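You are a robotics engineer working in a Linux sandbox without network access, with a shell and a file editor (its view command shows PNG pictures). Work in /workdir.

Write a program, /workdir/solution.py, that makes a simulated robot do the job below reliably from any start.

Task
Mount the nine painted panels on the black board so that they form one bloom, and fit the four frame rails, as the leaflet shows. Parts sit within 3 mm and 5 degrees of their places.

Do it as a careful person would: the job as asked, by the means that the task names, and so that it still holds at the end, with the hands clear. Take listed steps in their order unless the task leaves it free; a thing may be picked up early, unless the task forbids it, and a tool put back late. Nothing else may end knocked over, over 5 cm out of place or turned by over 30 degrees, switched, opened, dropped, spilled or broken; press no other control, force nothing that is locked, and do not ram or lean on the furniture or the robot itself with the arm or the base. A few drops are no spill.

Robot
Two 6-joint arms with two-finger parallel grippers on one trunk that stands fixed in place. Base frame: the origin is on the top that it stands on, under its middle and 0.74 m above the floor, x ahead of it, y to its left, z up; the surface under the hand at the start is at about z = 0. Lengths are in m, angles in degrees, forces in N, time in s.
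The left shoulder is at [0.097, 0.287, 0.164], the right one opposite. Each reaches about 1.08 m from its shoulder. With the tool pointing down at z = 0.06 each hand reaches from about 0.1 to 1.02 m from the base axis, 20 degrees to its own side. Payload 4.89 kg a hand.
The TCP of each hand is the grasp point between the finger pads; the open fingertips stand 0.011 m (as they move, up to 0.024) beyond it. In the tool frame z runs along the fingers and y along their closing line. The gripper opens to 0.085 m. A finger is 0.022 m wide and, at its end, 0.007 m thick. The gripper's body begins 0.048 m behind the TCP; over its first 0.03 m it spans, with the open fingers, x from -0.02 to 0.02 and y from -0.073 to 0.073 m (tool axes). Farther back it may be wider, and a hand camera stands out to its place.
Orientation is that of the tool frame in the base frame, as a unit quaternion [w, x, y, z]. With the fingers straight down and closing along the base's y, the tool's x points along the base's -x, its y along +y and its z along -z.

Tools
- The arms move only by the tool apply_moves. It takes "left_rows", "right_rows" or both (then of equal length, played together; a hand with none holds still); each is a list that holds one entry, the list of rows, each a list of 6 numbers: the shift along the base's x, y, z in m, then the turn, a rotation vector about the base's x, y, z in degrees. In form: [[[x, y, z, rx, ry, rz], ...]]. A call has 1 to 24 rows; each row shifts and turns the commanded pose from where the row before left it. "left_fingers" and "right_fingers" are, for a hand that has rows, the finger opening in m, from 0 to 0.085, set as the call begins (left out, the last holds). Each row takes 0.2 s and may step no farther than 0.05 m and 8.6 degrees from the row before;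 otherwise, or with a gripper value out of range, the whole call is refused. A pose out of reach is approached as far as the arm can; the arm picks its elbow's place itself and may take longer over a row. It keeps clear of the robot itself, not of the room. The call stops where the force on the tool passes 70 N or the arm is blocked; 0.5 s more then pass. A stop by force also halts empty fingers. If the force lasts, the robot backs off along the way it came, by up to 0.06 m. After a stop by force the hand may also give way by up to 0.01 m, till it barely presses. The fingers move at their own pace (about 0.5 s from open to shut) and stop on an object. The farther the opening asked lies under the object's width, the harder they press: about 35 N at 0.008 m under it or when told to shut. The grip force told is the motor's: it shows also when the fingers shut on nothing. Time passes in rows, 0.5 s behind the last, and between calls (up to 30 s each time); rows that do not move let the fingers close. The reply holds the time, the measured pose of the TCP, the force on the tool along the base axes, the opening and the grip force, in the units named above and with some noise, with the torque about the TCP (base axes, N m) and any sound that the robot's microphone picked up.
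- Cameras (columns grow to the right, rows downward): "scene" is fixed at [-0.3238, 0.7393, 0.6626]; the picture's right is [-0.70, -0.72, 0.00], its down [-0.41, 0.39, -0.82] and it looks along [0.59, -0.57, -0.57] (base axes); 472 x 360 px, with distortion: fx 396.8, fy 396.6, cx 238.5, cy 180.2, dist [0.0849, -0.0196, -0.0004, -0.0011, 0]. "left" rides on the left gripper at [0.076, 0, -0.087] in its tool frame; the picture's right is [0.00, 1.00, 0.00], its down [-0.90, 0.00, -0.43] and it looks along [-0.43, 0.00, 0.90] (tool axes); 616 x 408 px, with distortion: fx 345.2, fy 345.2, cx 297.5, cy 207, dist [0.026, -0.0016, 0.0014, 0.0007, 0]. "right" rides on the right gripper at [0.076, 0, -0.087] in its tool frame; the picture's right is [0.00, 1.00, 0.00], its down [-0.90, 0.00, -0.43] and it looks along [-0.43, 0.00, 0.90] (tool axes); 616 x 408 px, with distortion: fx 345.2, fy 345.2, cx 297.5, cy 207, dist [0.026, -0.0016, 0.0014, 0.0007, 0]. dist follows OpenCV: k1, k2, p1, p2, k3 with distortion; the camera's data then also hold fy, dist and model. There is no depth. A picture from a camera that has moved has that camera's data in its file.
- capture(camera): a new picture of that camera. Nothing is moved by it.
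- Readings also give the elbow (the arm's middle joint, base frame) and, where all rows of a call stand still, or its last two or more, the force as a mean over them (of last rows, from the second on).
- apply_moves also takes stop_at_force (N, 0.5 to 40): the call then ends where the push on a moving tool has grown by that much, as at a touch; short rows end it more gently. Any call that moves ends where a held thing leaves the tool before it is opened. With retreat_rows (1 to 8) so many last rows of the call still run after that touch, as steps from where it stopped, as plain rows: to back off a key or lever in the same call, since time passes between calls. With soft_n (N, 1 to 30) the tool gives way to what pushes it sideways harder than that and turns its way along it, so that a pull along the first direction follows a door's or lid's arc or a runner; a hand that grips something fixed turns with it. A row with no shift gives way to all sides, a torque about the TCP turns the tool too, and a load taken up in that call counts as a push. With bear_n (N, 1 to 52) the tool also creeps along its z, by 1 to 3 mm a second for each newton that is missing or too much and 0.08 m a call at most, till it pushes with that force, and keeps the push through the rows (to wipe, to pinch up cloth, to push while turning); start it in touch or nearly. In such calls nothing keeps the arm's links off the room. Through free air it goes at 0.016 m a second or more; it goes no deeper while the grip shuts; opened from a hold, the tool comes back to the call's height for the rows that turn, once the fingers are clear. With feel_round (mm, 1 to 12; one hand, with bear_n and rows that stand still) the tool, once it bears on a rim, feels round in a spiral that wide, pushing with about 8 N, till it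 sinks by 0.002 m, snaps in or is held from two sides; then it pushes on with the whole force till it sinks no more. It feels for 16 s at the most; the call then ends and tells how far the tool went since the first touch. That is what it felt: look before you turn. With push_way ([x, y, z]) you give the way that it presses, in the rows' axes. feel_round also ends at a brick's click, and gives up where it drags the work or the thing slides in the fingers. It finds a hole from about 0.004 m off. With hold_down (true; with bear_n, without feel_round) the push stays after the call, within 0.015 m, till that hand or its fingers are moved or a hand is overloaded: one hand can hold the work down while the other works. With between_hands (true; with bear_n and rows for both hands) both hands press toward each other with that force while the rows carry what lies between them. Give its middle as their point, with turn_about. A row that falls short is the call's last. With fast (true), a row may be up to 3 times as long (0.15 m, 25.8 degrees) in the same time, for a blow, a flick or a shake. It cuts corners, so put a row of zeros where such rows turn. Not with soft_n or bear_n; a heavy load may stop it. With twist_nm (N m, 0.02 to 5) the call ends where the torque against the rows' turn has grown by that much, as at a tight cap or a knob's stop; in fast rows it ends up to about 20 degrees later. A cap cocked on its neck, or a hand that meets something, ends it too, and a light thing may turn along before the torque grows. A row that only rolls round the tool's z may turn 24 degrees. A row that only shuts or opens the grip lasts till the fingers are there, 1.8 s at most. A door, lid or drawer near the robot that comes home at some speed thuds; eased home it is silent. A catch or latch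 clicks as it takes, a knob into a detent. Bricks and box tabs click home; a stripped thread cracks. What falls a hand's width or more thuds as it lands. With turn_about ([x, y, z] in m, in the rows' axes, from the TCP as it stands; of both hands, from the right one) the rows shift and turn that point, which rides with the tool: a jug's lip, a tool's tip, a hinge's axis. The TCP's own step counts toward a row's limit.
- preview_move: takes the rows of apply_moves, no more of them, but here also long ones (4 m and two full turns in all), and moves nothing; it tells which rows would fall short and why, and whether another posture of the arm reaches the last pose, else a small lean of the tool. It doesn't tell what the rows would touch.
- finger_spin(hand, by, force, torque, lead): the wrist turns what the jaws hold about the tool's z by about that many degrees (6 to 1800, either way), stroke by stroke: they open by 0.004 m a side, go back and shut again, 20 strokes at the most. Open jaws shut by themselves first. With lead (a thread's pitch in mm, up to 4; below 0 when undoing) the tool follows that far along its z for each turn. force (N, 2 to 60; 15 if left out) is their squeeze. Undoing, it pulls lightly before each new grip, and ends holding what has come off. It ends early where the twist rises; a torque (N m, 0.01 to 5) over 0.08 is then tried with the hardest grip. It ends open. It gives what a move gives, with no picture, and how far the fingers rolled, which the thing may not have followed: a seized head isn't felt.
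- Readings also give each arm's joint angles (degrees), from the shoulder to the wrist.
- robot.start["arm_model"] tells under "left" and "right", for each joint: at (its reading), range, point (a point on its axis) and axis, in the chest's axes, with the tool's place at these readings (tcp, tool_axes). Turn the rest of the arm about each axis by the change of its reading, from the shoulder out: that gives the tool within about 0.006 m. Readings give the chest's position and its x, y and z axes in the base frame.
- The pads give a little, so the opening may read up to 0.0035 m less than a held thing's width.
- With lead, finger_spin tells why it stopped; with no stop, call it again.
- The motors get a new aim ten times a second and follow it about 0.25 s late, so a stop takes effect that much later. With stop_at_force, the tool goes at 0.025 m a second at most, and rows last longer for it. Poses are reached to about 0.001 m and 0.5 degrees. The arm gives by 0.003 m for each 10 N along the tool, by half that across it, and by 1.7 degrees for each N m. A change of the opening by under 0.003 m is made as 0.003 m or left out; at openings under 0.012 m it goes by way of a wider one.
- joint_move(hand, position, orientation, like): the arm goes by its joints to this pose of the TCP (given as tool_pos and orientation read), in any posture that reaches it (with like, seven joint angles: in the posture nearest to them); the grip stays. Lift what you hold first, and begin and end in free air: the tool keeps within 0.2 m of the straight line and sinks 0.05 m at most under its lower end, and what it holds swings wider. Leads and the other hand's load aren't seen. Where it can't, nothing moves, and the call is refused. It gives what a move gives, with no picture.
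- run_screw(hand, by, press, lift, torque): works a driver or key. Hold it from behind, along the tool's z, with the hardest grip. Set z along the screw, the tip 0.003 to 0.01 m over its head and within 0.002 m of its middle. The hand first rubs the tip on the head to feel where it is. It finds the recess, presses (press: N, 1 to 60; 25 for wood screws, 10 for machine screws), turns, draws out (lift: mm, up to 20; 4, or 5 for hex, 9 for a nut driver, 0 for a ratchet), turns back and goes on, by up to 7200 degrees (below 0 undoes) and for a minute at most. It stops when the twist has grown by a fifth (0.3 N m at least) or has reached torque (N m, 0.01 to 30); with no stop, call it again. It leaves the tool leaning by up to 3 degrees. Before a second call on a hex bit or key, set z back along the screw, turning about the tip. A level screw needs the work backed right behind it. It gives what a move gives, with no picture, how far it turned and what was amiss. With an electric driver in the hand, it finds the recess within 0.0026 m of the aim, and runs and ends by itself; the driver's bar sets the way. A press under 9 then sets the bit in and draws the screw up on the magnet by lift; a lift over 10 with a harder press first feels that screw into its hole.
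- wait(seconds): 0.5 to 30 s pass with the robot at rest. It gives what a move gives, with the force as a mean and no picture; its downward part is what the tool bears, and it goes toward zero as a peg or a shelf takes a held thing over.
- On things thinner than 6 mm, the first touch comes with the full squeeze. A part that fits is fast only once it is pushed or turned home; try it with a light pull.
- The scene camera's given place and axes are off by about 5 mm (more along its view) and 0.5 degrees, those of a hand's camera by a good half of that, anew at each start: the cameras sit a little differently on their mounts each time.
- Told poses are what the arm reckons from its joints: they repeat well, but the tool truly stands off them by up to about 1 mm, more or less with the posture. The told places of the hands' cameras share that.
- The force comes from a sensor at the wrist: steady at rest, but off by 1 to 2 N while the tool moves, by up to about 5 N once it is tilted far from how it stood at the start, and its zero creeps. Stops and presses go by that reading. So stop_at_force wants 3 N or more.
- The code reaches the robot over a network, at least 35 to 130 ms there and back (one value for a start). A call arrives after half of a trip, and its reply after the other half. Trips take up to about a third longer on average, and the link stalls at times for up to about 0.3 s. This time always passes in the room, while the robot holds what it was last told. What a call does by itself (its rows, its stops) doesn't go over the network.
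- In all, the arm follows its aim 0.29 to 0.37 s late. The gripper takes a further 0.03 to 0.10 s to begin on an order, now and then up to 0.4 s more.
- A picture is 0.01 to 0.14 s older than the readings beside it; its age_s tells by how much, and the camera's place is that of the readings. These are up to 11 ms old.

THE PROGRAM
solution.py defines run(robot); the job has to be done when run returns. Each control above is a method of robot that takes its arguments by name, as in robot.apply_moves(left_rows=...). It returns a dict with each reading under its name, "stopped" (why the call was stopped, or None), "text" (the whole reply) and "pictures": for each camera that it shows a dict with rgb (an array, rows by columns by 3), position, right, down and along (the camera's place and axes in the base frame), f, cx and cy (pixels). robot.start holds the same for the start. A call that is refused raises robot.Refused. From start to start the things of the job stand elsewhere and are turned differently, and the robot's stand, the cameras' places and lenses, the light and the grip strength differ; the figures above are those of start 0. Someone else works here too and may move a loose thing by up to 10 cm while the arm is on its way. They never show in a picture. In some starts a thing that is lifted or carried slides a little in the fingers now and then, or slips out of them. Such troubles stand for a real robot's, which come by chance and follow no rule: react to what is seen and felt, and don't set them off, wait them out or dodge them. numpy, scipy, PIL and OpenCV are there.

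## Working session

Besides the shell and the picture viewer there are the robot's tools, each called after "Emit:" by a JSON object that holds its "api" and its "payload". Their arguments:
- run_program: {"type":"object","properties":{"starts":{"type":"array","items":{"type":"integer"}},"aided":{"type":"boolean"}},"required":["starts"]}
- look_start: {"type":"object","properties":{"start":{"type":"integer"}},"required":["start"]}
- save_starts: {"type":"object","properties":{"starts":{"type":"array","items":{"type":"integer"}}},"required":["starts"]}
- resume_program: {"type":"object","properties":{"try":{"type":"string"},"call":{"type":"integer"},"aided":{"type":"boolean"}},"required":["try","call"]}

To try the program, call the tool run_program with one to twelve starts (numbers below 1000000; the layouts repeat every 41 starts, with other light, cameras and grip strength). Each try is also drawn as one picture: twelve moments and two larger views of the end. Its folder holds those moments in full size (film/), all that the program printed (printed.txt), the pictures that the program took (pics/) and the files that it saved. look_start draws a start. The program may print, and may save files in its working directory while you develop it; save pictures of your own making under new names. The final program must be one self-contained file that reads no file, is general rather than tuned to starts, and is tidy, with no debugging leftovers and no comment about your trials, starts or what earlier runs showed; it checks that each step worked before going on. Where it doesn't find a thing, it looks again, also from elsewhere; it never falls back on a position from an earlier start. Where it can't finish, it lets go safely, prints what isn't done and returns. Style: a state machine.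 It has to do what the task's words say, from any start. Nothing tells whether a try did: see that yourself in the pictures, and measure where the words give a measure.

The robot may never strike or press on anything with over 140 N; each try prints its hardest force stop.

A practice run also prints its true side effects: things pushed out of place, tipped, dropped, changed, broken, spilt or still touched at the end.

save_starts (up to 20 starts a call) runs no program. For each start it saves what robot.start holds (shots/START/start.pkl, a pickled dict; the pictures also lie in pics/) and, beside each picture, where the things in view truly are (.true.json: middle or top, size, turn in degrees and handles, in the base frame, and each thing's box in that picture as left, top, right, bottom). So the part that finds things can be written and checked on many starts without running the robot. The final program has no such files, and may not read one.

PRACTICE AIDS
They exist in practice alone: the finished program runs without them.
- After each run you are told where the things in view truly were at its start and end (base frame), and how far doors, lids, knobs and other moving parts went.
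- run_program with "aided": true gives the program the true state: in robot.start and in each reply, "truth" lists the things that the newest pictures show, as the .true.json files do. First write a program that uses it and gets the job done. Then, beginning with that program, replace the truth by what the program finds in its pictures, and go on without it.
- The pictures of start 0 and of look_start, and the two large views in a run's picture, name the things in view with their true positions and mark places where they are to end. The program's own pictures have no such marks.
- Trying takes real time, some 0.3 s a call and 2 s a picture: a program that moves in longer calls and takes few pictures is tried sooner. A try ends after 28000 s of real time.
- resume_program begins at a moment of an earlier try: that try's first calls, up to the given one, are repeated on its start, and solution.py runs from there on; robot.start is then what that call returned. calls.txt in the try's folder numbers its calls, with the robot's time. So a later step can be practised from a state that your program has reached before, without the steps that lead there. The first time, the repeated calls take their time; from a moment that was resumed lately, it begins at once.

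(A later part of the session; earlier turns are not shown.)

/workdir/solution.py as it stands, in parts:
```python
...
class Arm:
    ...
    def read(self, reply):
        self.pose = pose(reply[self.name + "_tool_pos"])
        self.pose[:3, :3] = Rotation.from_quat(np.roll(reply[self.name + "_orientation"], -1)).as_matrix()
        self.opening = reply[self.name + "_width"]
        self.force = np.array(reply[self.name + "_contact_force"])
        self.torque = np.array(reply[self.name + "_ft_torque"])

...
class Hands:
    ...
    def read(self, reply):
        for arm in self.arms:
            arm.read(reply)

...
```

```bash
cd /workdir && cat src/f_motion.py
```

```text
# ---------------------------------------------------------------- moving and looking

PARK_BEARINGS = (5, 40, 75, 110)
ROOM, CLEARANCE = 0.004, 0.004          # to the robot itself, and to things, on the way


class Setback(Exception):
    """A step did not go as planned."""


def at_height(frame, height):
    return shifted(frame, (height - frame[2, 3]) * UP)


def plumb_legs(start, end):
    return [line(start, end)] if abs(end[2, 3] - start[2, 3]) > 0.001 else []


def is_clear(gaps, least):
    """Whether the gaps along a way are wide enough. They may be narrower if they widen away from its ends."""
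    widest = np.minimum(np.maximum.accumulate(gaps), np.maximum.accumulate(gaps[::-1])[::-1])
    return (gaps > np.minimum(least, widest - 0.002)).all()


def viewpoints(target, distances, slants, yaws):
    """Tool poses from which the hand camera looks at the target, at a slant from straight down."""
    distance, slant, yaw = grid(distances, slants, yaws).T
    tools = pose(turn=yaw[:, None] * UP) @ pose(turn=np.outer(25.5 - slant, (0, 1, 0))) @ POINTING_DOWN
    cameras = tools @ CAMERA_MOUNT
    return shifted(tools, target - distance[:, None] * cameras[:, :3, 2] - cameras[:, :3, 3]), slant


class Hands:
    """Moves the arms clear of each other and of the scene, and takes their pictures."""

    def __init__(self, robot, arms, scene):
        self.robot, self.arms, self.scene = robot, arms, scene
        self.viewed = []                # the tool poses of the pictures since a part was last taken

    def other(self, arm):
        return self.arms[arm is self.arms[0]]

    def parks(self, arm):
        return [arm.station(bearing, 0.29, 0.38) for bearing in PARK_BEARINGS]

    def read(self, reply):
        for arm in self.arms:
            arm.read(reply)

    def play(self, arm, rows, opening=None, **options):
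        """Plays rows till one falls short; tells why they were stopped, if they were."""
        if opening is not None:
            options[arm.name + "_fingers"] = float(np.clip(opening, 0, MAX_OPENING))
        for first in range(0, len(rows), 24):
            reply = self.robot.apply_moves(**{arm.name + "_rows": [rows[first:first + 24]]}, **options)
            self.read(reply)
            if reply["stopped"] or "out of reach" in reply["text"]:
                return reply["stopped"]
        return None

    def set_fingers(self, arm, opening):
        self.play(arm, [[0.0] * 6] * 4, opening)

    def rows_for(self, arm, legs, pace):
        """Rows along the legs of a path, with a pause at each corner and a rest at the end."""
        rows, start = [], arm.pose
        for leg in legs:
            leg = np.concatenate([line(a, b, PATH_STEP * 1.1) for a, b in zip([start, *leg], leg)])
            rows += rows_along(start, leg[::-pace][::-1]) + [[0.0] * 6]
            start = leg[-1]
        return rows + [[0.0] * 6]

    def follow(self, arm, legs, opening=None, pace=4):
        """Goes along the legs. An arm that has been leaning on something ends a little off, and goes on."""
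        stopped = self.play(arm, self.rows_for(arm, legs, pace), opening)
        shift, turn = gap_between(arm.pose, legs[-1][-1])
        if not stopped and (shift > 0.0015 or turn > 1) and shift < 0.02 and turn < 6:
            stopped = self.play(arm, self.rows_for(arm, [legs[-1][-1:]], pace))
            shift, turn = gap_between(arm.pose, legs[-1][-1])
        if stopped or shift > 0.004 or turn > 2:
            raise Setback(f"the {arm.name} arm did not get through: {stopped or 'out of reach'}")

    def move_straight(self, arm, target, opening=None):
        self.follow(arm, [line(arm.pose, target)], opening, 3)

    def feel_towards(self, arm, target, force, step=0.004):
        """Goes slowly in a line; tells whether something was met on the way."""
        return self.play(arm, rows_along(arm.pose, line(arm.pose, target, step)), stop_at_force=force) is not None

    def feel_round(self, arm):
        """Leans lightly on a part and feels round till it sinks into its seat."""
        self.play(arm, [[0.0] * 6] * 3, bear_n=8, push_way=[0, 0, -1], feel_round=3)

    def in_reach(self, arm, legs):
        """The robot's own word on whether it can go along these legs."""
        share = 24 // len(legs)
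        tools = np.concatenate([leg[::-int(np.ceil(len(leg) / share))][::-1] for leg in legs])
        reply = self.robot.preview_move(**{arm.name + "_rows": [rows_along(arm.pose, tools)]})
        return "every row is in reach" in reply["text"]

    def routes(self, arm, start, end):
        """Ways of going up or down, across, and up or down again, each as a list of legs."""
        low, high = sorted((start[2, 3], end[2, 3]))
        levels = np.array([0.09, 0.16, 0.24, 0.33, 0.42])
        between, above = levels[(levels > low + 0.02) & (levels < high - 0.02)], levels[levels > high + 0.01]
        heights = [high, *between[::-1], *([low] if high > low + 0.02 else []), *above]
        bearing = np.mean([np.degrees(np.arctan2(*(tool[:2, 3] - arm.shoulder[:2])[::-1])) for tool in (start, end)])
        roll = arm.solve(np.array([start, end]))[0][:, 5].mean()
        for detour, height in itertools.product((False, True), heights):
            first, last = at_height(start, height), at_height(end, height)
            stops = [first, *([arm.station(arm.side * bearing, 0.42, height, arm.side * roll)] if detour else []), last]
            for curved in (False, True):
                across = [arm.leg(a, b, curved) for a, b in zip(stops, stops[1:])]
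                yield plumb_legs(start, first) + across + plumb_legs(last, end)

    def clear_routes(self, arm, start, end, other_tool, opening, load=None):
        """The ways that are clear. None ends near the other arm, but for its base and shoulder."""
        links, obstacles = self.other(arm).links(other_tool), self.scene.obstacles()
        if arm.room(end[None], links, opening)[0] < -0.03 or arm.gap_to(end[None], links[2:])[0] < ARMS_APART:
            return
        for legs in self.routes(arm, start, end):
            tools = np.concatenate([start[None], *legs])
            if (is_clear(arm.room(tools, links, opening), ROOM)
                    and is_clear(arm.clearance(tools, obstacles, opening, load), CLEARANCE)):
                yield legs

    def route(self, arm, start, end, other_tool, opening):
        return next(self.clear_routes(arm, start, end, other_tool, opening), None)

    def go(self, arm, target, opening=None, load=None):
        """Takes a clear way to a pose, if there is one that the robot can go; tells whether there was."""
        ways = self.clear_routes(arm, arm.pose, target, self.other(arm).pose, max(arm.opening, opening or 0), load)
        for legs in itertools.islice(ways, 5):
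            if self.in_reach(arm, legs):
                self.follow(arm, legs, opening, 4 if load is None else 3)
                return True
        return False

    def parks_for(self, arm, tools, opening):
        """Poses at which the other arm can stay or park, so that this one gets through the tool poses."""
        other = self.other(arm)
        stops = [arm.pose, *tools]
        parks = [other.pose] + self.parks(other)
        gaps = np.array([arm.gap_to(np.array(tools), other.links(park)).min() for park in parks])
        for park in (parks[index] for index in np.argsort(-np.minimum(gaps, 0.035).round(2), kind="stable")):
            if all(self.route(arm, a, b, park, opening) for a, b in zip(stops, stops[1:])):
                if park is other.pose or self.route(other, other.pose, park, arm.pose, other.opening):
                    yield park

    def has_way(self, arm, tools, opening):
        return next(self.parks_for(arm, tools, opening), None) is not None

    def make_way(self, arm, tools, opening):
        other = self.other(arm)
        return any(park is other.pose or self.go(other, park) for park in self.parks_for(arm, tools, opening))

    def travel(self, arm, target, opening=None, load=None):
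        if not self.go(arm, target, opening, load):
            self.make_way(arm, [target], max(arm.opening, opening or 0))
            if not self.go(arm, target, opening, load):
                raise Setback(f"no clear way for the {arm.name} arm")

    def park(self, arm):
        self.travel(arm, self.parks(arm)[0], MAX_OPENING)

    def look(self, arm):
        self.read(self.robot.wait(seconds=0.5))
        links = np.concatenate([arm.links()[:4], self.other(arm).links(), POST])
        radii = 0.8 * np.r_[LINK_RADII[:4], LINK_RADII, POST_RADII]
        view = View(self.robot.capture(camera=arm.name)["pictures"][arm.name], arm, links, radii)
        self.viewed.append(arm.pose)
        table = view.table_colour()
        if table is not None:
            arm.balance = TABLE_RGB / table
        view.balance = np.float32(arm.balance)
        return view

    def free_viewpoints(self, arm, target, distances, slants):
        """Reachable tool poses with a clear sight of the target, and their slants."""
        tools, slants = viewpoints(target, distances, slants, np.arange(-180.0, 180, 30))
        eyes = (tools @ CAMERA_MOUNT)[:, :3, 3]
        sights = np.stack([eyes, np.broadcast_to(target, eyes.shape)], 1)[:, None]
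        free = (segment_distances(sights, arm.solve(tools)[1][:, :4])[:, 0] > LINK_RADII[:4]).all(1)
        free &= (arm.room(tools) > 0.015) & (arm.clearance(tools, self.scene.obstacles(), MAX_OPENING) > 0.02)
        other = self.other(arm)
        free &= np.max([arm.gap_to(tools, other.links(park)) for park in self.parks(other)], 0) > 0.03
        for solid in self.scene.leaflet.solids():
            free &= ~solid.hides(eyes, target)
        return tools[free], slants[free]

    def go_and_look(self, options):
        """The picture from the first of the (arm, tool pose) options that can be reached."""
        for arm, tool in options[:8]:
            if self.make_way(arm, [tool], MAX_OPENING) and arm.room(tool[None], self.other(arm).links())[0] > 0:
                if self.go(arm, tool, MAX_OPENING):
                    return self.look(arm)
        return None

    def look_at(self, target, distance, lengthwise=None):
        """A picture of a place, if possible from elsewhere than the last ones. A long thing is seen from its side."""
        options, earlier = [], np.array(self.viewed[-40:]).reshape(-1, 4, 4)
        slants = (0.0, 12.0, 25.5) if lengthwise is None else (25.5, 36.0)
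        for arm in self.arms:
            for tool, slant in zip(*self.free_viewpoints(arm, target, distance * np.array([1, 1.2]), slants)):
                shift, turn = gap_between(arm.pose, tool)
                cost = slant / 25 + shift / 0.5 + turn / 200 + 4 * norm(tool[:3, 3] - target) / distance
                cost += 8 * (arm.board is None)
                if lengthwise is not None:
                    cost += 10 * (1 - abs(tool[:3, 1] @ lengthwise))
                if len(earlier):
                    shifts, turns = gap_between(earlier, tool)
                    cost += 3 * np.exp(-shifts / 0.08 - turns / 90).sum()
                options.append((cost, arm, tool))
        return self.go_and_look([option[1:] for option in sorted(options, key=lambda option: option[0])])

    def calibrate(self, arm):
        """Finds how the hand camera truly sits, and where the board is for this arm, from views of the board."""
        board = self.scene.board
        spots = apply(board.frame, grid((-0.04, 0.04), (-0.05, 0.05), (BOARD_TOP,)))
        found = [self.free_viewpoints(arm, spot, (0.2, 0.27), (10.0, 25.5, 38.0)) for spot in spots]
        tools, slants = (np.concatenate(column) for column in zip(*found))
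        measured = []
        for tool in in_touring_order(arm, varied(tools, np.abs(slants - 25.5) / 40, 6)):
            view = self.go_and_look([(arm, tool)])
            if view is not None:
                others = self.scene.solids(board)
                frame, score = refine(view, board.model, board.frame, leeway_for(board.model, 0.004, 0.001), others)
                if score > STILL_THERE:
                    frame = polish(view, board.model, frame, leeway_for(board.model, 0.002, 0.002), others)
                    measured.append((view, measure_edges(view, board.model, frame, 2.0, others)))
        if len(measured) < 3:
            return []

        def misfit(steps):
            frame = nudged(board.frame, steps[6:])
            return np.concatenate([edge_misfit(view, nudged(view.frame, steps[:6]), frame, edges)
                                   for view, edges in measured])

        steps = solve_robustly(misfit, np.array([0.003] * 3 + [0.35] * 3 + [0.005, 0.005, 0, 0, 0, 1]))
        arm.mount, arm.board = nudged(arm.mount, steps[:6]), nudged(board.frame, steps[6:])
        self.scene.set_board(arm.board)
        return [view for view, _ in measured]


def varied(tools, costs, count):
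    """So many of the poses, cheap and unlike one another in place and turn."""
    traits = np.c_[tools[:, :3, 3] / 0.08, tools[:, :3, 0]]
    chosen, novelty = [], np.full(len(tools), 9.0)
    for _ in range(min(count, len(tools))):
        chosen.append((novelty - costs).argmax())
        novelty = np.minimum(novelty, norm(traits - traits[chosen[-1]]))
    return tools[chosen]


def in_touring_order(arm, tools):
    return tools[np.argsort(arm.solve(tools)[0][:, 5])] if len(tools) else tools
```

```bash
cd /workdir && cat src/g_grasps.py
```

```text
# ---------------------------------------------------------------- choosing grasps

HOVER = 0.075                           # how far over a grasp the hand stops to look
# On the way down to a part: the play at each finger, the hand's gap to things and to the leaflet, and the cost.
FINGER_PLAYS = ((0.011, 0.0018, LEAFLET_BERTH, 0), (0.007, 0.0018, LEAFLET_BERTH, 0.6),
                (0.004, 0.0018, LEAFLET_BERTH, 1), (0.002, 0.0003, 0.003, 12))
RELEASE_PLAY = 0.002
EARLY_RELEASES = (0.0, 0.003, 0.0055)   # above the seat, where neighbours leave the fingers no room
TILTS = range(-50, 51, 10)
HANDOVER_HEIGHT = 0.07


@dataclass(eq=False)
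class Grasp:
    tool: np.ndarray                    # in the part's frame
    width: float
    cost: float
    roll: np.ndarray = field(default_factory=pose)      # how the part is moved from level when it is set down


@dataclass(eq=False)
class Pick:
    opening: float                      # of the fingers on the way down
    way_out: np.ndarray                 # level shift that takes the part from under an overhang
    cost: float


@dataclass(eq=False)
class Transfer:
    """One move of one part: to its seat, to a spot on the table, or to the other hand."""
    arm: Arm
    part: Thing
    grasp: Grasp
    pick: Pick
    goal: np.ndarray                    # in the board frame if there is a seat
    seat: Seat = None
    release: float = 0.0
    then: "Transfer" = None             # the other hand's move

    def is_held(self):
        return -0.0055 < self.arm.opening - self.grasp.width < 0.003


@functools.lru_cache(maxsize=None)
def grasps_of(model):
    """Grasps from above, tilted about the closing line. They cost more if the camera sees neither end."""
    if model.patterned:
        sides, overlaps, offsets = (0, 90, 180, 270), (0.0145, 0.011), (0, 0.007, -0.007)
    else:
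        sides, overlaps, offsets = (0, 180), (0.0145, 0.0095), 0.011 * np.arange(-7, 8)
    grasps = []
    for side, overlap, offset, tilt in itertools.product(sides, overlaps, offsets, TILTS):
        length, width = 2 * model.half[:2][::1 if side % 180 == 0 else -1]
        tool = pose(turn=(0, tilt, 0)) @ POINTING_DOWN
        grip = np.array([offset, 0, model.half[2] - overlap / 3])
        to_tip = (2 * overlap / 3 - 0.011 * abs(tool[0, 2])) / -tool[2, 2]
        tool = shifted(tool, grip + (to_tip - tip_reach(width)) * tool[:3, 2])
        ends = apply(inverse(tool @ CAMERA_MOUNT), grid((-length / 2, length / 2), (0,), model.half[2:]))
        unseen = np.abs(ends[:, 1] / ends[:, 2]).min() > 0.44
        cost = abs(tilt) / 10 + (overlaps[0] - overlap) / 0.006 + 7 * abs(offset) / length + 4 * unseen
        grasps.append(Grasp(pose(turn=side * UP) @ tool, width, cost))
    return grasps


def righting_grasps(model):
    """Grasps with which a tipped part can be set down a quarter turn nearer to upright."""
    grasps = []
    for axis in (X_AXIS, -X_AXIS, Y_AXIS, -Y_AXIS)[:4 if model.patterned else 2]:
        quarter = pose(turn=90 * axis)
        guise, frame = level_guise(model, quarter)
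        if guise.turn[2, 2] > model.turn[2, 2] + 0.5:
            roll = shifted(quarter, (guise.half[2] - model.half[2]) * UP)
            grasps += [Grasp(inverse(quarter) @ frame @ each.tool, each.width, each.cost, roll)
                       for each in grasps_of(guise)]
    return grasps


def in_order(costs):
    """The indices of the finite costs, cheapest first."""
    return np.argsort(costs)[:np.isfinite(costs).sum()]


def way_back(tool):
    """The way back along the fingers, for each metre that it rises."""
    return tool[:3, 2] / tool[2, 2]


def tightness(gaps):
    """A cost for small gaps between the capsules, which stand a little proud of the robot."""
    return np.where(gaps > -0.004, np.maximum(0, 0.012 - gaps) / 0.004, np.inf)


class Planner:
    """Decides which arm takes a part, how, and by way of which spot on the table if one grasp won't do."""

    def __init__(self, hands, scene):
        self.hands, self.scene = hands, scene
        self.refused = []               # (arm, tool pose) that the robot has turned down
        self.cut_off = []               # (arm, tool pose) with no clear way to it at present
        self.tried = []                 # (arm, tool pose) planned before: a second try is better made otherwise

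    def strain(self, arm, tools):
        """A cost for coming down on each pose: near the arm's limits or the other arm; infinite out of reach."""
        hovers, other = shifted(tools, HOVER * UP), self.hands.other(arm)
        joints = arm.solve(tools)[0]
        room = np.minimum(arm.room(tools), arm.room(hovers))
        costs = np.maximum(0, 45 - joints[:, 2]) / 15 + np.maximum(0, np.abs(joints[:, 5]) - 140) / 20
        costs += np.where(tools[:, 2, 2] < -0.6, tightness(room), np.inf)
        for penalty, entries in ((np.inf, self.refused + self.cut_off), (2, self.tried)):
            for shunned in (tool for its_arm, tool in entries if its_arm is arm):
                near = np.flatnonzero(norm(tools[:, :3, 3] - shunned[:3, 3]) < 0.02)
                if len(near):
                    costs[near[gap_between(tools[near], shunned)[1] < 7]] += penalty
        good = np.isfinite(costs)
        if good.any():
            costs[good] += np.min([0.5 * index + tightness(arm.gap_to(hovers[good], other.links(park)) / 3)
                                   for index, park in enumerate(self.hands.parks(other))], 0)
        return costs

    def fits(self, arm, tool, way, openings, obstacles, margin):
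        """Whether the hand can come down this way to a pose and work its fingers there."""
        tools = shifted(np.tile(tool, (7, 1, 1)), np.outer((0, 0.004, 0.009, 0.016, 0.028, 0.045, HOVER), way))
        return all(arm.clearance(tools, obstacles, opening).min() > margin for opening in openings)

    def pick(self, arm, part, grasp):
        """How a part can be taken with this grasp where it lies, or None."""
        tool, solids = part.frame @ grasp.tool, self.scene.surroundings(part)
        for play, margin, berth, cost in FINGER_PLAYS:
            opening = min(grasp.width + 2 * play, MAX_OPENING)
            obstacles = solids + self.scene.round_leaflet(berth)
            if self.fits(arm, tool, way_back(tool), (opening, grasp.width), obstacles, margin):
                way_out = self.way_out(arm, part, grasp, obstacles, margin)
                return None if way_out is None else Pick(opening, way_out, cost + norm(way_out) / 0.02)
        return None

    def way_out(self, arm, part, grasp, obstacles, margin):
        """The shortest level shift after which the part can be lifted, or None."""
        tool, overhangs = part.frame @ grasp.tool, self.scene.clock.solids()[:1] + self.scene.bases
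        column = np.vstack([part.points() + rise * UP for rise in np.arange(0.005, HOVER, 0.007)])
        load = apply(inverse(grasp.tool), part.model.edge_points)
        for length in (0, 0.006, 0.012, 0.018, 0.025, 0.035, 0.05, 0.07, 0.1):
            for shift in circle(length, 0, 24 if length else 1):
                if any(solid.distance(column + shift).min() < 0.003 for solid in overhangs):
                    continue
                if not self.fits(arm, shifted(tool, shift), UP, (grasp.width,), obstacles, margin):
                    continue
                start, end = shifted(tool, 0.002 * UP), shifted(tool, shift + 0.002 * UP)
                tools = np.concatenate([line(start, end, 0.004), line(end, shifted(end, 0.03 * UP), 0.005)])
                if not length or (arm.clearance(tools, obstacles, grasp.width, load).min() > 0.0015
                                  and np.isfinite(tightness(arm.room(tools))).all()):
                    return shift
        return None

    def release_at(self, arm, part, grasp, frame):
        """How far above its seat the part has to be let go, or None if the hand has no room there."""
        obstacles = self.scene.obstacles(part)
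        for release in EARLY_RELEASES:
            tool = shifted(frame @ grasp.tool, release * UP)
            if self.fits(arm, tool, UP, (grasp.width + 2 * RELEASE_PLAY, grasp.width), obstacles, 0.0003):
                return release
        return None

    def ranked(self, arm, grasps, frames):
        """Costs of the grasps at all of the part's poses; infinite where the arm can't reach."""
        costs = np.array([grasp.cost for grasp in grasps])
        for frame in frames:
            costs = costs + self.strain(arm, frame @ np.array([grasp.tool for grasp in grasps]))
        return costs

    def direct(self, part, seat):
        """The cheapest transfer of a part to a seat in one grasp, with its cost."""
        options = []
        for arm, place in itertools.product(self.hands.arms, seat.places):
            if arm.board is not None:
                frame = self.scene.board.frame @ place
                effort = sum(norm(f[:2, 3] - arm.shoulder[:2]) for f in (frame, part.frame))
                effort += gap_between(part.frame, frame)[1] / 300
                costs = self.ranked(arm, grasps_of(part.model), (part.frame, frame)) + effort
                options += [(cost, arm, place, grasp) for cost, grasp in zip(costs, grasps_of(part.model))]
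        best = None, np.inf
        for cost, arm, place, grasp in sorted(options, key=lambda option: option[0]):
            if cost >= best[1]:
                break
            release = self.release_at(arm, part, grasp, self.scene.board.frame @ place)
            pick = None if release is None else self.pick(arm, part, grasp)
            if pick is not None:
                cost += release / 0.011 + pick.cost
                if cost < best[1]:
                    best = Transfer(arm, part, grasp, pick, place, seat, release), cost
        return best

    def spots(self, part, near):
        """Poses on the table, round the board, with room for a part and the fingers; nearest first."""
        middle = self.scene.board.frame[:3, 3]
        places = grid(np.arange(0.14, 0.52, 0.03), middle[1] + np.arange(-0.36, 0.4, 0.03), (part.model.half[2],))
        places = places[np.argsort(norm(places - near))]
        yaws = np.arange(0, 360 if part.model.is_tipped else part.model.turn_range, 30.0)
        outline = part.model.edge_points[::3]
        solids = [solid for solid in self.scene.obstacles(part) if solid is not TABLE]
        for place in places:
            frames = flat_pose(*place, yaws)
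            points = apply(frames, np.vstack([outline, outline + 0.025 * UP]))
            gaps = np.min([solid.distance(points).min(1) for solid in solids], 0)
            yield from frames[gaps > 0.03]

    def spot_for(self, arm, part, grasp):
        """A free spot, near the hand, on which it can set down the part that it holds; or None."""
        frames = np.array(list(itertools.islice(self.spots(part, arm.pose[:3, 3]), 600))).reshape(-1, 4, 4)
        if len(frames):
            shift, turn = gap_between(arm.pose, frames @ grasp.tool)
            costs = self.strain(arm, frames @ grasp.tool) + shift / 0.1 + turn / 60
            for index in in_order(costs)[:30]:
                if self.release_at(arm, part, grasp, frames[index]) == 0:
                    return frames[index]
        return None

    def press_for(self, model, frame):
        """The arm, and the tool pose at which its shut fingertips touch the top of a part; or None."""
        tools = pose(turn=np.outer(np.repeat(range(0, 360, 45), 5), UP)) @ np.tile(
            pose(turn=np.outer(range(0, 41, 10), (0, 1, 0))), (8, 1, 1)) @ POINTING_DOWN
        leans = np.sqrt(np.maximum(0, 1 - tools[:, 2, 2] ** 2))
        tips = frame[:3, 3] + (model.half[2] + 0.011 * leans)[:, None] * UP
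        tools = shifted(tools, tips - tip_reach(0) * tools[:, :3, 2])
        costs = np.array([self.strain(arm, tools) + 6 * leans + gap_between(arm.pose, tools)[1] / 90
                          + norm(tips - arm.pose[:3, 3]) / 0.2 + (np.inf if arm.board is None else 0)
                          for arm in self.hands.arms])
        side, index = np.unravel_index(costs.argmin(), costs.shape)
        return (self.hands.arms[side], tools[index]) if np.isfinite(costs.min()) else None

    def picks(self, part, grasps):
        """By arm and grasp, the cheapest ways of taking a part where it lies, and their costs."""
        picks, costs = {}, {}
        for arm in self.hands.arms:
            ranked = self.ranked(arm, grasps, [part.frame])
            options = ((index, self.pick(arm, part, grasps[index])) for index in in_order(ranked))
            for index, pick in itertools.islice((option for option in options if option[1] is not None), 24):
                picks[arm, grasps[index]], costs[arm, grasps[index]] = pick, ranked[index] + pick.cost
        return picks, costs

    def cheapest(self, frame, costs):
        """Of the (arm, grasp) keys, the cheapest with which a part is set down at this spot, and its cost."""
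        best = None, np.inf
        for arm in self.hands.arms:
            keys = [key for key in costs if key[0] is arm]
            if keys:
                tools = frame @ np.array([grasp.roll @ grasp.tool for _, grasp in keys])
                totals = [costs[key] for key in keys] + self.strain(arm, tools)
                if totals.min() < best[1]:
                    best = keys[totals.argmin()], totals.min()
        return best

    def to_table(self, part, grasps, onward=None, aside=False):
        """A transfer to a free spot, from which one of the onward grasps can take the part; with the cost of both."""
        (picks, costs), best = self.picks(part, grasps), (None, np.inf)
        near = part.frame[:3, 3] if aside else (part.frame[:3, 3] + self.scene.board.frame[:3, 3]) / 2
        for count, spot in enumerate(self.spots(part, near) if picks else ()):
            if best[0] is not None and count > 150:
                break
            if aside and norm(spot[:3, 3] - near) < 0.06:
                continue
            key, cost = self.cheapest(spot, costs)
            cost += norm(spot[:3, 3] - near) / 0.15 + (0 if onward is None else self.cheapest(spot, onward)[1])
            if cost < best[1] and self.release_at(key[0], part, key[1], spot @ key[1].roll) == 0:
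                best = Transfer(key[0], part, key[1], picks[key], spot @ key[1].roll), cost
        return best

    def relay(self, part, seat, aside=False):
        """A transfer to a spot from which the part can be righted or go to its seat, with the cost of both moves."""
        grasps, onward = grasps_of(part.model), {}
        if part.model.is_tipped:
            takes = [Grasp(each.tool, each.width, each.cost) for each in righting_grasps(part.model)]
            onward = {(arm, take): take.cost for arm in self.hands.arms for take in takes if take.tool[2, 2] < -0.6}
            return self.to_table(part, grasps, onward or None, aside)
        for arm, place in itertools.product(self.hands.arms, seat.places):
            if arm.board is not None:
                frame = self.scene.board.frame @ place
                costs = self.ranked(arm, grasps, [frame])
                usable = (i for i in in_order(costs) if self.release_at(arm, part, grasps[i], frame) is not None)
                for index in itertools.islice(usable, 12):
                    onward[arm, grasps[index]] = min(costs[index], onward.get((arm, grasps[index]), np.inf))
        return self.to_table(part, grasps, onward, aside)

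    def righting(self, part):
        """A transfer that turns a tipped part a quarter turn, with its cost; None leaves the cost infinite."""
        grasps = righting_grasps(part.model)
        transfer, _ = self.to_table(part, grasps) if part.model.patterned else self.handover(part, grasps)
        return transfer, np.inf if transfer is None else 0

    def handover(self, part, grasps):
        """A transfer that holds a rail out, half rolled, for the other hand to take it from the side; with its cost."""
        (picks, costs), best = self.picks(part, grasps_of(part.model)), (None, np.inf)
        roll, obstacles = grasps[0].roll, self.scene.obstacles(part)
        grasps = [grasp for grasp in grasps if grasp.roll is roll and abs(grasp.tool[0, 2]) < 0.01]
        for spot in itertools.islice(self.spots(part, np.array([0.35, 0, 0])), 200 if picks else 0):
            frame = spot @ pose(HANDOVER_HEIGHT * UP, turn_between(np.eye(4), roll) / 2)
            key, cost = self.cheapest(frame, costs)
            if cost < best[1]:
                giver, held = key[0], frame @ key[1].tool
                taker, tools = self.hands.other(giver), frame @ np.array([grasp.tool for grasp in grasps])
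                totals = cost + self.ranked(taker, grasps, (frame, spot @ roll))
                totals += tightness(taker.room(tools, giver.links(held), 0.04) - 0.008)
                totals += tightness(taker.clearance(tools, obstacles, 0.04) - 0.008)
                totals += tightness(giver.clearance(held[None], obstacles, 0.04) - 0.008)
                if totals.min() < best[1]:
                    then = Transfer(taker, part, grasps[totals.argmin()], None, spot @ roll)
                    best = Transfer(giver, part, key[1], picks[key], frame, then=then), totals.min()
        return best

    def stops(self, transfer):
        """The tool poses at which the part is taken and set down, and those at which the hand hovers before."""
        goal = transfer.goal if transfer.seat is None else self.scene.board.frame @ transfer.goal
        tools = np.array([transfer.part.frame, goal]) @ transfer.grasp.tool
        return tools, shifted(tools, HOVER * np.array([way_back(tools[0]), UP]))

    def plan(self, part, seat):
        """The best next transfer to which there is a clear way, or None."""
        self.cut_off = []
        for _ in range(12):
            transfer = self.best_transfer(part, seat)
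            if transfer is None:
                break
            tools, hovers = self.stops(transfer)
            if self.hands.has_way(transfer.arm, hovers, transfer.pick.opening):
                self.tried.append((transfer.arm, tools[0]))
                return transfer
            gets_to_part = self.hands.has_way(transfer.arm, hovers[:1], transfer.pick.opening)
            self.cut_off.append((transfer.arm, tools[int(gets_to_part)]))
        return None

    def best_transfer(self, part, seat):
        """The next transfer that brings a part towards its seat, be it of a neighbour that is in the way."""
        transfer, cost = self.righting(part) if part.model.is_tipped else self.direct(part, seat)
        if cost > 7:
            relay, relay_cost = self.relay(part, seat)
            if relay_cost + 4 < cost:
                transfer = relay
        if transfer is not None:
            return transfer
        gap = lambda other: min(solid.distance(other.points()).min() for solid in part.solids())
        seat_gap = lambda other: norm(other.points() - (self.scene.board.frame @ seat.places[0])[:3, 3]).min() - 0.04
        neighbours = [other for other in self.scene.loose() if other is not part and not other.missing]
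        for other in sorted(neighbours, key=lambda other: min(gap(other), seat_gap(other))):
            if min(gap(other), seat_gap(other)) < 0.04:
                its_seat = next(each for each in self.scene.seats if each.model is other.model.kind and not each.part)
                transfer, _ = self.relay(other, its_seat, aside=True)
                if transfer is not None:
                    return transfer
        return None
```

```bash
cd /workdir && cat src/h_job.py
```

```text
# ---------------------------------------------------------------- the state machine

SQUEEZE = 0.011                         # the fingers are told to shut this far under a part's width
TRIES_PER_SEAT, MISSES_PER_GRASP, PRESSES_PER_TRY, MOST_SETBACKS = 12, 3, 2, 40
SEATED_BESIDE, SEATED_ABOVE = 0.0025, 0.0022


def seat_error(model, frame, seat_frames):
    """How far a part's corners are, at the most, beside and above those of its seat."""
    corners = grid(*np.c_[-model.half, model.half])
    errors = [apply(frame, corners) - apply(seat_frame, corners) for seat_frame in seat_frames]
    error = min(errors, key=lambda error: norm(error).max())
    return norm(error[:, :2]).max(), error[:, 2].max()


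class Job:
    """Each state is a method that does one step, checks it, and returns the next state."""

    def __init__(self, robot):
        arms = [Arm(name, robot.start) for name in ("left", "right")]
        self.robot = robot
        self.scene = Scene(arms)
        self.hands = Hands(robot, arms, self.scene)
        self.planner = Planner(self.hands, self.scene)
        self.seat = self.part = self.transfer = None
        self.first_grip = self.grip = None      # the held part's pose in the tool frame: as taken, and now
        self.aim = None                         # the tool pose that has the held part at its goal
        self.watcher = None                     # the arm that stands over the seat, if any
        self.surveyed = False
        self.checked = []                       # the seats seen filled since a part was last touched
        self.misses = self.presses = self.setbacks = 0

    def run(self):
        state = self.rise
        while state is not None:
            try:
                state = state()
            except (Setback, self.robot.Refused) as trouble:
                print(f"{state.__name__}: {trouble}")
                self.setbacks += 1
                given_up = state == self.finish or self.setbacks > MOST_SETBACKS + 3
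                state = None if given_up else self.let_go if state in (self.lift, self.recover) else self.recover
        undone = [seat.name for seat in self.scene.seats if seat.part is None]
        print("Not done: " + ", ".join(undone) if undone else "All panels and rails are seated.")

    # Finding things

    def rise(self):
        for arm in self.hands.arms:
            self.hands.move_straight(arm, at_height(arm.pose, max(arm.pose[2, 3], TALLEST + 0.05)), MAX_OPENING)
        return self.find_board

    def find_board(self):
        """Looks along the table for the board, and for the leaflet that stands behind it."""
        scene = self.scene
        for y in (0.2, -0.05, 0.45, 0.7, -0.3) * 2:
            if scene.board_score < BEYOND_DOUBT:
                self.observe(np.array([0.3, y, 0]), 0.45)
            if FOUND < scene.board_score < BEYOND_DOUBT:
                self.observe(scene.board.frame[:3, 3], 0.4)
        if scene.board.missing:
            print("The board is nowhere to be seen.")
            return self.finish
        for side in (0, 0.12, -0.12) * 4:
            if scene.leaflet.missing:
                self.observe(scene.board.frame[:3, 3] + [0.18, side, 0], 0.47)
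        if scene.leaflet.missing:
            print("The leaflet is nowhere to be seen, so the hands can't come down safely.")
            return self.finish
        return self.calibrate

    def calibrate(self):
        for arm in self.hands.arms[::-1]:
            if arm.board is None and self.setbacks < 4:
                for view in self.hands.calibrate(arm):
                    self.scene.observe(view)
        return self.survey

    def survey(self):
        """Looks past the rails for the clock face, and round the board till all parts are found."""
        middle, self.surveyed = self.scene.board.frame[:3, 3], True
        for aside in (-0.37, -0.44, -0.37, -0.44):
            if self.scene.clock.missing:
                self.observe(middle + (0, aside, 0), 0.36)
        for offset in ((0, -0.3), (0, 0.3), (-0.2, 0.12), (0.17, 0.28), (-0.17, 0.38), (-0.16, -0.2), (0.13, -0.25)):
            if (offset[1] > 0) in [part.model.patterned for part in self.scene.loose() if part.missing]:
                self.observe(middle + (*offset, 0), 0.36)
        return self.choose

    def observe(self, target, distance):
        view = self.hands.look_at(target, distance)
        if view is not None:
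            self.scene.observe(view)

    def seek(self):
        """Looks for a missing part: round where it was, then all round the board."""
        part, middle = self.part, self.scene.board.frame[:3, 3]
        places = middle + grid((0, -0.19, 0.17), (-0.38, -0.24, -0.08, 0.08, 0.26, 0.42), (0,))
        if part.frame is None:
            places = places[np.argsort(places[:, 1] * (-1 if part.model.patterned else 1), kind="stable")]
        else:
            last = part.frame[:3, 3] * [1, 1, 0]
            places = np.vstack([last, last, last + circle(0.08, 0, 4), places[np.argsort(norm(places - last))]])
        for place in places:
            self.observe(place, 0.25 + part.model.half[0])
            if not part.missing:
                return self.choose
        self.seat.tries += 3
        part.tumbled = True
        raise Setback(f"{part.model.name} is nowhere to be seen")

    # Taking a part

    def seat_frames(self, seat):
        return [self.scene.board.frame @ place for place in seat.places]

    def choose(self):
        """Takes the next empty seat in the leaflet's order, and a part for it; one that has tumbled goes first."""
        empty = [seat for seat in self.scene.seats if seat.part is None]
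        if not empty:
            return self.inspect
        pairs = [(seat, part) for seat in empty for part in self.scene.loose() if part.model.kind is seat.model]
        unseen = [(seat, part) for seat, part in pairs if part.frame is None and seat.tries == 0]
        due = [(seat, part) for seat, part in pairs if seat.step == empty[0].step and seat.tries < TRIES_PER_SEAT]
        if not due or self.setbacks > MOST_SETBACKS:
            return self.finish

        def urgency(pair):
            seat, part = pair
            distance = 9 if part.frame is None else norm(part.frame[:3, 3] - self.seat_frames(seat)[0][:3, 3])
            return seat.tries // 3, not part.tumbled, seat.rank, distance

        self.seat, self.part = unseen[0] if unseen else min(due, key=urgency)   # what is unseen may lie in the way
        is_on_seat = self.presses < PRESSES_PER_TRY and self.part.frame is not None and not self.part.model.is_tipped
        is_on_seat = is_on_seat and seat_error(self.part.model, self.part.frame, self.seat_frames(self.seat))[0] < 0.004
        if self.part.missing and not is_on_seat:
            return self.seek
        self.seat.tries += 1
        return self.verify if is_on_seat else self.plan

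    def plan(self):
        self.transfer = self.planner.plan(self.part, self.seat)
        if self.transfer is None:
            self.part.missing = True
            self.seat.tries += 2
            raise Setback(f"no way to take {self.part.model.name} to its seat")
        return self.approach

    def approach(self):
        """Brings the hand over the part and looks whether it is still there."""
        hands, transfer = self.hands, self.transfer
        arm, part, opening = transfer.arm, transfer.part, transfer.pick.opening
        if arm.board is not None:
            self.scene.set_board(arm.board)
        planned, model = part.frame, part.model
        tools, hovers = self.planner.stops(transfer)
        hands.make_way(arm, hovers, opening)
        start, legs = arm.pose, []
        for tool, hover in zip(tools, hovers):
            legs += hands.route(arm, start, hover, hands.other(arm).pose, opening) or [hover[None]]
            if not hands.in_reach(arm, legs + [tool[None]]):
                self.planner.refused.append((arm, tool))
                return self.plan
            start = hover
        hands.travel(arm, hovers[0], opening)
        view = hands.look(arm)
        self.scene.observe(view)
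        if not part.missing:
            self.scene.confirm(view, part)
        if part.missing or part.model is not model:
            return self.choose
        shift, turn = gap_between(planned, part.frame)
        pick = self.planner.pick(arm, part, transfer.grasp)
        if shift > 0.02 or turn > 12 or pick is None or pick.cost > transfer.pick.cost + 6:
            return self.choose
        transfer.pick = pick
        return self.grasp

    def grasp(self):
        hands, transfer = self.hands, self.transfer
        arm, part = transfer.arm, transfer.part
        tool = part.frame @ transfer.grasp.tool
        above, near = shifted(tool, 0.045 * way_back(tool)), shifted(tool, 0.026 * way_back(tool))
        hands.follow(arm, [line(arm.pose, above), line(above, near)], transfer.pick.opening)
        if hands.feel_towards(arm, tool, 7, 0.006):
            raise Setback(f"the fingers met something on the way down to {part.model.name}")
        hands.set_fingers(arm, transfer.grasp.width - SQUEEZE)
        if not self.transfer.is_held():
            raise Setback(f"the fingers did not close on {part.model.name}")
        self.scene.held, self.misses, self.presses, self.checked, hands.viewed = part, 0, 0, [], []
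        self.first_grip = self.grip = inverse(arm.pose) @ part.frame
        return self.lift

    def check_hold(self):
        if not self.transfer.is_held():
            raise Setback(f"{self.transfer.part.model.name} has left the fingers")

    def load(self):
        return apply(self.grip, self.transfer.part.model.edge_points)

    def raised(self, tool):
        """The tool pose straight above this one at which the held part is carried; a long one may droop."""
        height = CLOCK_HEIGHTS[1] + 0.008 + 0.17 * self.transfer.part.model.half[0]
        return shifted(tool, (height - apply(tool, self.load())[:, 2].min()) * UP)

    def lift(self):
        arm, way_out = self.transfer.arm, self.transfer.pick.way_out
        if norm(way_out) > 0:
            self.hands.move_straight(arm, shifted(arm.pose, 0.0025 * UP))
            if self.hands.feel_towards(arm, shifted(arm.pose, way_out), 8):
                raise Setback("the part met something on its way out")
        self.hands.move_straight(arm, self.raised(arm.pose))
        self.check_hold()
        return self.carry

    # Setting it in

    def goal_frame(self):
        transfer = self.transfer
        return transfer.goal if transfer.seat is None else self.scene.board.frame @ transfer.goal

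    def held_grasp(self):
        return Grasp(inverse(self.grip), self.transfer.grasp.width, 0)

    def carry(self):
        self.aim = self.goal_frame() @ inverse(self.grip)
        is_passed = self.transfer.then is not None
        self.hands.travel(self.transfer.arm, self.aim if is_passed else self.raised(self.aim), load=self.load())
        self.check_hold()
        return self.hand_over if is_passed else self.insert if self.transfer.part.model.is_tipped else self.align

    def hand_over(self):
        """The other hand takes the rail from the side, and the first lets go and withdraws."""
        hands, giver, then = self.hands, self.transfer.arm, self.transfer.then
        frame, opening = giver.pose @ self.grip, then.grasp.width + 0.026
        tool = frame @ then.grasp.tool
        before = shifted(tool, 0.05 * way_back(tool))
        if not hands.go(then.arm, before, opening):
            raise Setback(f"no clear way for the {then.arm.name} arm")
        if not hands.feel_towards(then.arm, tool, 7, 0.006):
            hands.set_fingers(then.arm, then.grasp.width - SQUEEZE)
        if not then.is_held():
            hands.set_fingers(then.arm, opening)
            hands.move_straight(then.arm, before)
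            hands.park(then.arm)
            raise Setback(f"the other hand did not get hold of {then.part.model.name}")
        hands.set_fingers(giver, self.transfer.grasp.width + 0.02)
        self.transfer, self.grip = then, inverse(then.arm.pose) @ frame
        hands.move_straight(giver, shifted(giver.pose, HOVER * way_back(giver.pose)))
        hands.park(giver)
        return self.carry

    def measure_grip(self):
        """Looks where the part now sits in the fingers, and returns the picture."""
        part = self.transfer.part
        view = self.hands.look(self.transfer.arm)
        self.check_hold()
        grip, score = find_in_hand(view, part.model, self.first_grip, self.grip)
        if score < 0.35:
            raise Setback(f"what the hand holds doesn't look like {part.model.name}")
        self.grip, part.frame = grip, view.tool @ grip
        return view

    def align(self):
        """Measures the part in the hand, and the board, and brings the part just over its goal."""
        hands, transfer = self.hands, self.transfer
        arm, seat, before = transfer.arm, transfer.seat, self.grip
        view = self.measure_grip()
        slide, swing = gap_between(before, self.grip)
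        has_moved = slide > 0.004 or swing > 5
        if seat is not None:
            self.scene.place_board(view)
        release = self.planner.release_at(arm, transfer.part, self.held_grasp(), self.goal_frame())
        self.aim = self.goal_frame() @ inverse(self.grip)
        if has_moved:
            self.misses += 1
            hands.move_straight(arm, self.raised(arm.pose))
        if seat is not None and seat.step == LONG_RAILS:
            self.aim = shifted(self.aim, rotate(self.scene.board.frame, 0.0005 * seat.outward))
        if np.isinf(self.planner.strain(arm, self.aim[None])[0]) and gap_between(self.first_grip, self.grip)[1] > 2:
            raise Setback(f"{transfer.part.model.name} has swung too far in the fingers")
        hands.move_straight(arm, self.raised(self.aim))
        if has_moved and self.misses <= MISSES_PER_GRASP:
            return self.align
        transfer.release = EARLY_RELEASES[-1] if release is None else release
        hands.move_straight(arm, shifted(self.aim, (0.015 if transfer.part.model.patterned else 0.027) * UP))
        return self.insert

    def insert(self):
        """Lowers the part by feel. A rail that catches with one end swings in the fingers, and twists the hand."""
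        arm, release = self.transfer.arm, self.transfer.release
        torque = arm.torque
        self.hands.feel_towards(arm, shifted(self.aim, (release or -0.0015) * UP), 10, 0.003)
        self.check_hold()
        if self.transfer.seat is None:
            return self.release
        is_twisted = norm(arm.torque - torque) > 0.11 and not self.transfer.part.model.patterned
        return self.work_in if self.stands_high() or is_twisted else self.check_entry

    def stands_high(self):
        return self.transfer.arm.pose[2, 3] - self.aim[2, 3] > self.transfer.release + 0.002

    def work_in(self):
        """Feels round with a part that has caught. The ends of a rail may go in one after the other."""
        arm = self.transfer.arm
        for count in range(3):
            if count > 0:
                self.hands.play(arm, rows_along(arm.pose, line(arm.pose, at_height(self.aim, arm.pose[2, 3]))))
            self.hands.feel_round(arm)
            self.check_hold()
            if not self.stands_high() and (count > 0 or self.transfer.part.model.patterned):
                break
        return self.check_entry

    def check_entry(self):
        """Looks whether the part is far enough in to be let go."""
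        arm, part, seat = self.transfer.arm, self.transfer.part, self.transfer.seat
        self.measure_grip()
        beside, above = seat_error(part.model, part.frame, [self.goal_frame()])
        if beside < 0.004 and above < seat.entry - 0.0018:
            return self.release
        self.misses += 1
        if self.misses > MISSES_PER_GRASP:
            raise Setback(f"{part.model.name} won't go in")
        self.hands.move_straight(arm, self.raised(arm.pose))
        return self.align

    def release(self):
        """Lets the part go; a short rail is first pushed outward against its pins, to leave the long ones room."""
        hands, transfer = self.hands, self.transfer
        arm, part = transfer.arm, transfer.part
        if transfer.seat is not None and transfer.seat.step == SHORT_RAILS:
            push = rotate(self.scene.board.frame, 0.002 * transfer.seat.outward)
            hands.play(arm, rows_along(arm.pose, shifted(arm.pose, push)[None]))
        hands.set_fingers(arm, transfer.grasp.width + 2 * RELEASE_PLAY + 0.0005)
        part.tumbled, part.detail = part.model.is_tipped or transfer.seat is not None, 0
        part.model, part.frame = level_guise(part.model, self.goal_frame())
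        part.evidence, self.scene.held = {part.model: 0}, None
        hands.move_straight(arm, shifted(arm.pose, 0.03 * UP))
        hands.move_straight(arm, shifted(arm.pose, (HOVER - 0.03) * UP), MAX_OPENING)
        if transfer.seat is None:
            return self.choose
        self.watcher = arm if part.model.patterned else None
        return self.verify

    def sits(self, view, part, seat):
        """Whether the picture shows the part in its seat. If it shows it elsewhere, that is noted."""
        if view.arm.board is not None:
            self.scene.place_board(view)
        frames = self.seat_frames(seat)
        nearest = min(frames, key=lambda frame: gap_between(frame, part.frame)[1])
        frame, score = self.scene.fit_in_seat(view, part, nearest)
        beside, above = seat_error(part.model, frame, frames)
        if score > FOUND:
            part.note(frame, view)
        return score > STILL_THERE and beside < SEATED_BESIDE and above < SEATED_ABOVE

    def verify(self):
        """Looks whether the part sits in its seat, and again from elsewhere if it seems not to."""
        part, seat = self.part, self.seat
        frame, part.missing = self.seat_frames(seat)[0], True
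        lengthwise = None if part.model.patterned else frame[:3, 0]
        for count in range(3):
            if self.watcher is None:
                view = self.hands.look_at(frame[:3, 3], 0.18 + part.model.half[0] / 2, lengthwise)
            else:
                view, self.watcher = self.hands.look(self.watcher), None
            if view is None:
                break
            if self.sits(view, part, seat):
                seat.part, part.tumbled, part.missing, self.presses = part, False, False, 0
                self.checked.append(seat)
                self.scene.observe(view)
                return self.choose
            if not part.missing and count > 0:
                break
        print(f"{part.model.name} doesn't sit in its seat")
        part.tumbled = True
        self.presses += 1
        beside, above = seat_error(part.model, part.frame, self.seat_frames(seat))
        on_seat = not part.missing and beside < 0.004 and above < seat.entry + 0.003
        return self.press if on_seat and self.presses <= PRESSES_PER_TRY else self.choose

    def press(self):
        """Works a part that stands proud of its seat down with the shut fingertips."""
        hands, seat_frame = self.hands, self.seat_frames(self.seat)[0]
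        choice = self.planner.press_for(self.part.model, seat_frame)
        if choice is None:
            return self.choose
        arm, tool = choice
        hands.travel(arm, shifted(tool, 0.05 * UP), 0.0)
        hands.move_straight(arm, shifted(tool, (self.seat.entry + 0.005) * UP))
        hands.feel_towards(arm, shifted(tool, -0.003 * UP), 5, 0.003)
        hands.feel_round(arm)
        hands.move_straight(arm, shifted(tool, HOVER * UP))
        self.checked = []
        return self.verify

    def inspect(self):
        """Looks over the finished work, and closer at what seems amiss. The short rails sit if the long ones do."""
        doubtful = [seat for seat in self.scene.seats if seat not in self.checked and seat.step != SHORT_RAILS]
        for _ in range(2):
            places = [self.seat_frames(seat)[0][:3, 3] for seat in doubtful]
            view = self.hands.look_at(np.mean(places, 0), 0.3) if places else None
            if view is None:
                return self.finish
            self.checked += [seat for seat in doubtful if self.sits(view, seat.part, seat)]
            doubtful = [seat for seat in doubtful if seat not in self.checked]
        if not doubtful:
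            return self.finish
        self.seat = doubtful[0]
        self.part, self.seat.part = self.seat.part, None
        return self.verify

    # After a setback

    def recover(self):
        """Takes a part that is still held to a free spot on the table."""
        transfer = self.transfer
        if self.scene.held is None or transfer.seat is None or not self.transfer.is_held():
            return self.let_go
        self.hands.move_straight(transfer.arm, self.raised(transfer.arm.pose))
        spot = self.planner.spot_for(transfer.arm, transfer.part, self.held_grasp())
        if spot is not None:
            transfer.goal, transfer.seat = spot, None
            return self.carry
        spot = self.planner.spot_for(transfer.arm, transfer.part, transfer.grasp)
        if spot is not None:
            self.hands.travel(transfer.arm, self.raised(spot @ transfer.grasp.tool), load=self.load())
        return self.let_go

    def let_go(self):
        """Lowers what is held till it rests, opens the fingers, and gets the hands clear."""
        hands, part = self.hands, self.scene.held
        if part is not None:
            arm = self.transfer.arm
            if self.transfer.is_held():
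                fingertips = apply(arm.pose, hand_balls(arm.opening)[0])[:, 2].min()
                hands.feel_towards(arm, shifted(arm.pose, (0.006 - fingertips) * UP), 12, 0.003)
            part.frame, part.tumbled, self.scene.held = arm.pose @ self.grip, True, None
        if self.transfer is not None:
            arm = self.transfer.arm
            self.transfer.part.missing = self.transfer.part in self.scene.loose()
            if arm.opening < self.transfer.grasp.width + 2 * RELEASE_PLAY:
                hands.set_fingers(arm, self.transfer.grasp.width + 2 * RELEASE_PLAY + 0.0005)
        for arm in hands.arms:
            if arm.pose[2, 3] < HOVER + 0.02:
                hands.move_straight(arm, at_height(arm.pose, HOVER + 0.03))
        self.transfer = self.watcher = None
        return self.choose if self.surveyed else self.find_board

    def finish(self):
        for arm in self.hands.arms:
            if arm.pose[2, 3] < 0.2:
                self.hands.park(arm)
        return None


def run(robot):
    Job(robot).run()
```

```bash
cd /workdir && cat tools/build.py && python3 tools/build.py && wc solution.py && python3 -c "import ast;ast.parse(open('solution.py').read())" && grep -n "truth\|open(\|pickle" solution.py | head; cp solution.py /tmp/solution_clean1.py; rm -rf /tmp/src_clean1; cp -r src /tmp/src_clean1
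```

```text
import glob,sys,os,base64,textwrap
def source():
    s=''.join(open(f).read() for f in sorted(glob.glob('/workdir/src/*.py')))
    b=base64.b64encode(open('/workdir/v/bloom.webp','rb').read()).decode() if os.path.exists('/workdir/v/bloom.webp') else ''
    return s.replace('@BLOOM@','\n'.join(textwrap.wrap(b,116)))
if __name__=='__main__':
    s=source(); open('/workdir/tools/sol.py','w').write(s)
    if 'dev' in sys.argv: s+=open('/workdir/tools/dev.py').read()
    if 'drop' in sys.argv: s+=open('/workdir/tools/drop.py').read()
    if 'lib' not in sys.argv: open('/workdir/solution.py','w').write(s)
  2359  14265 126622 solution.py
```

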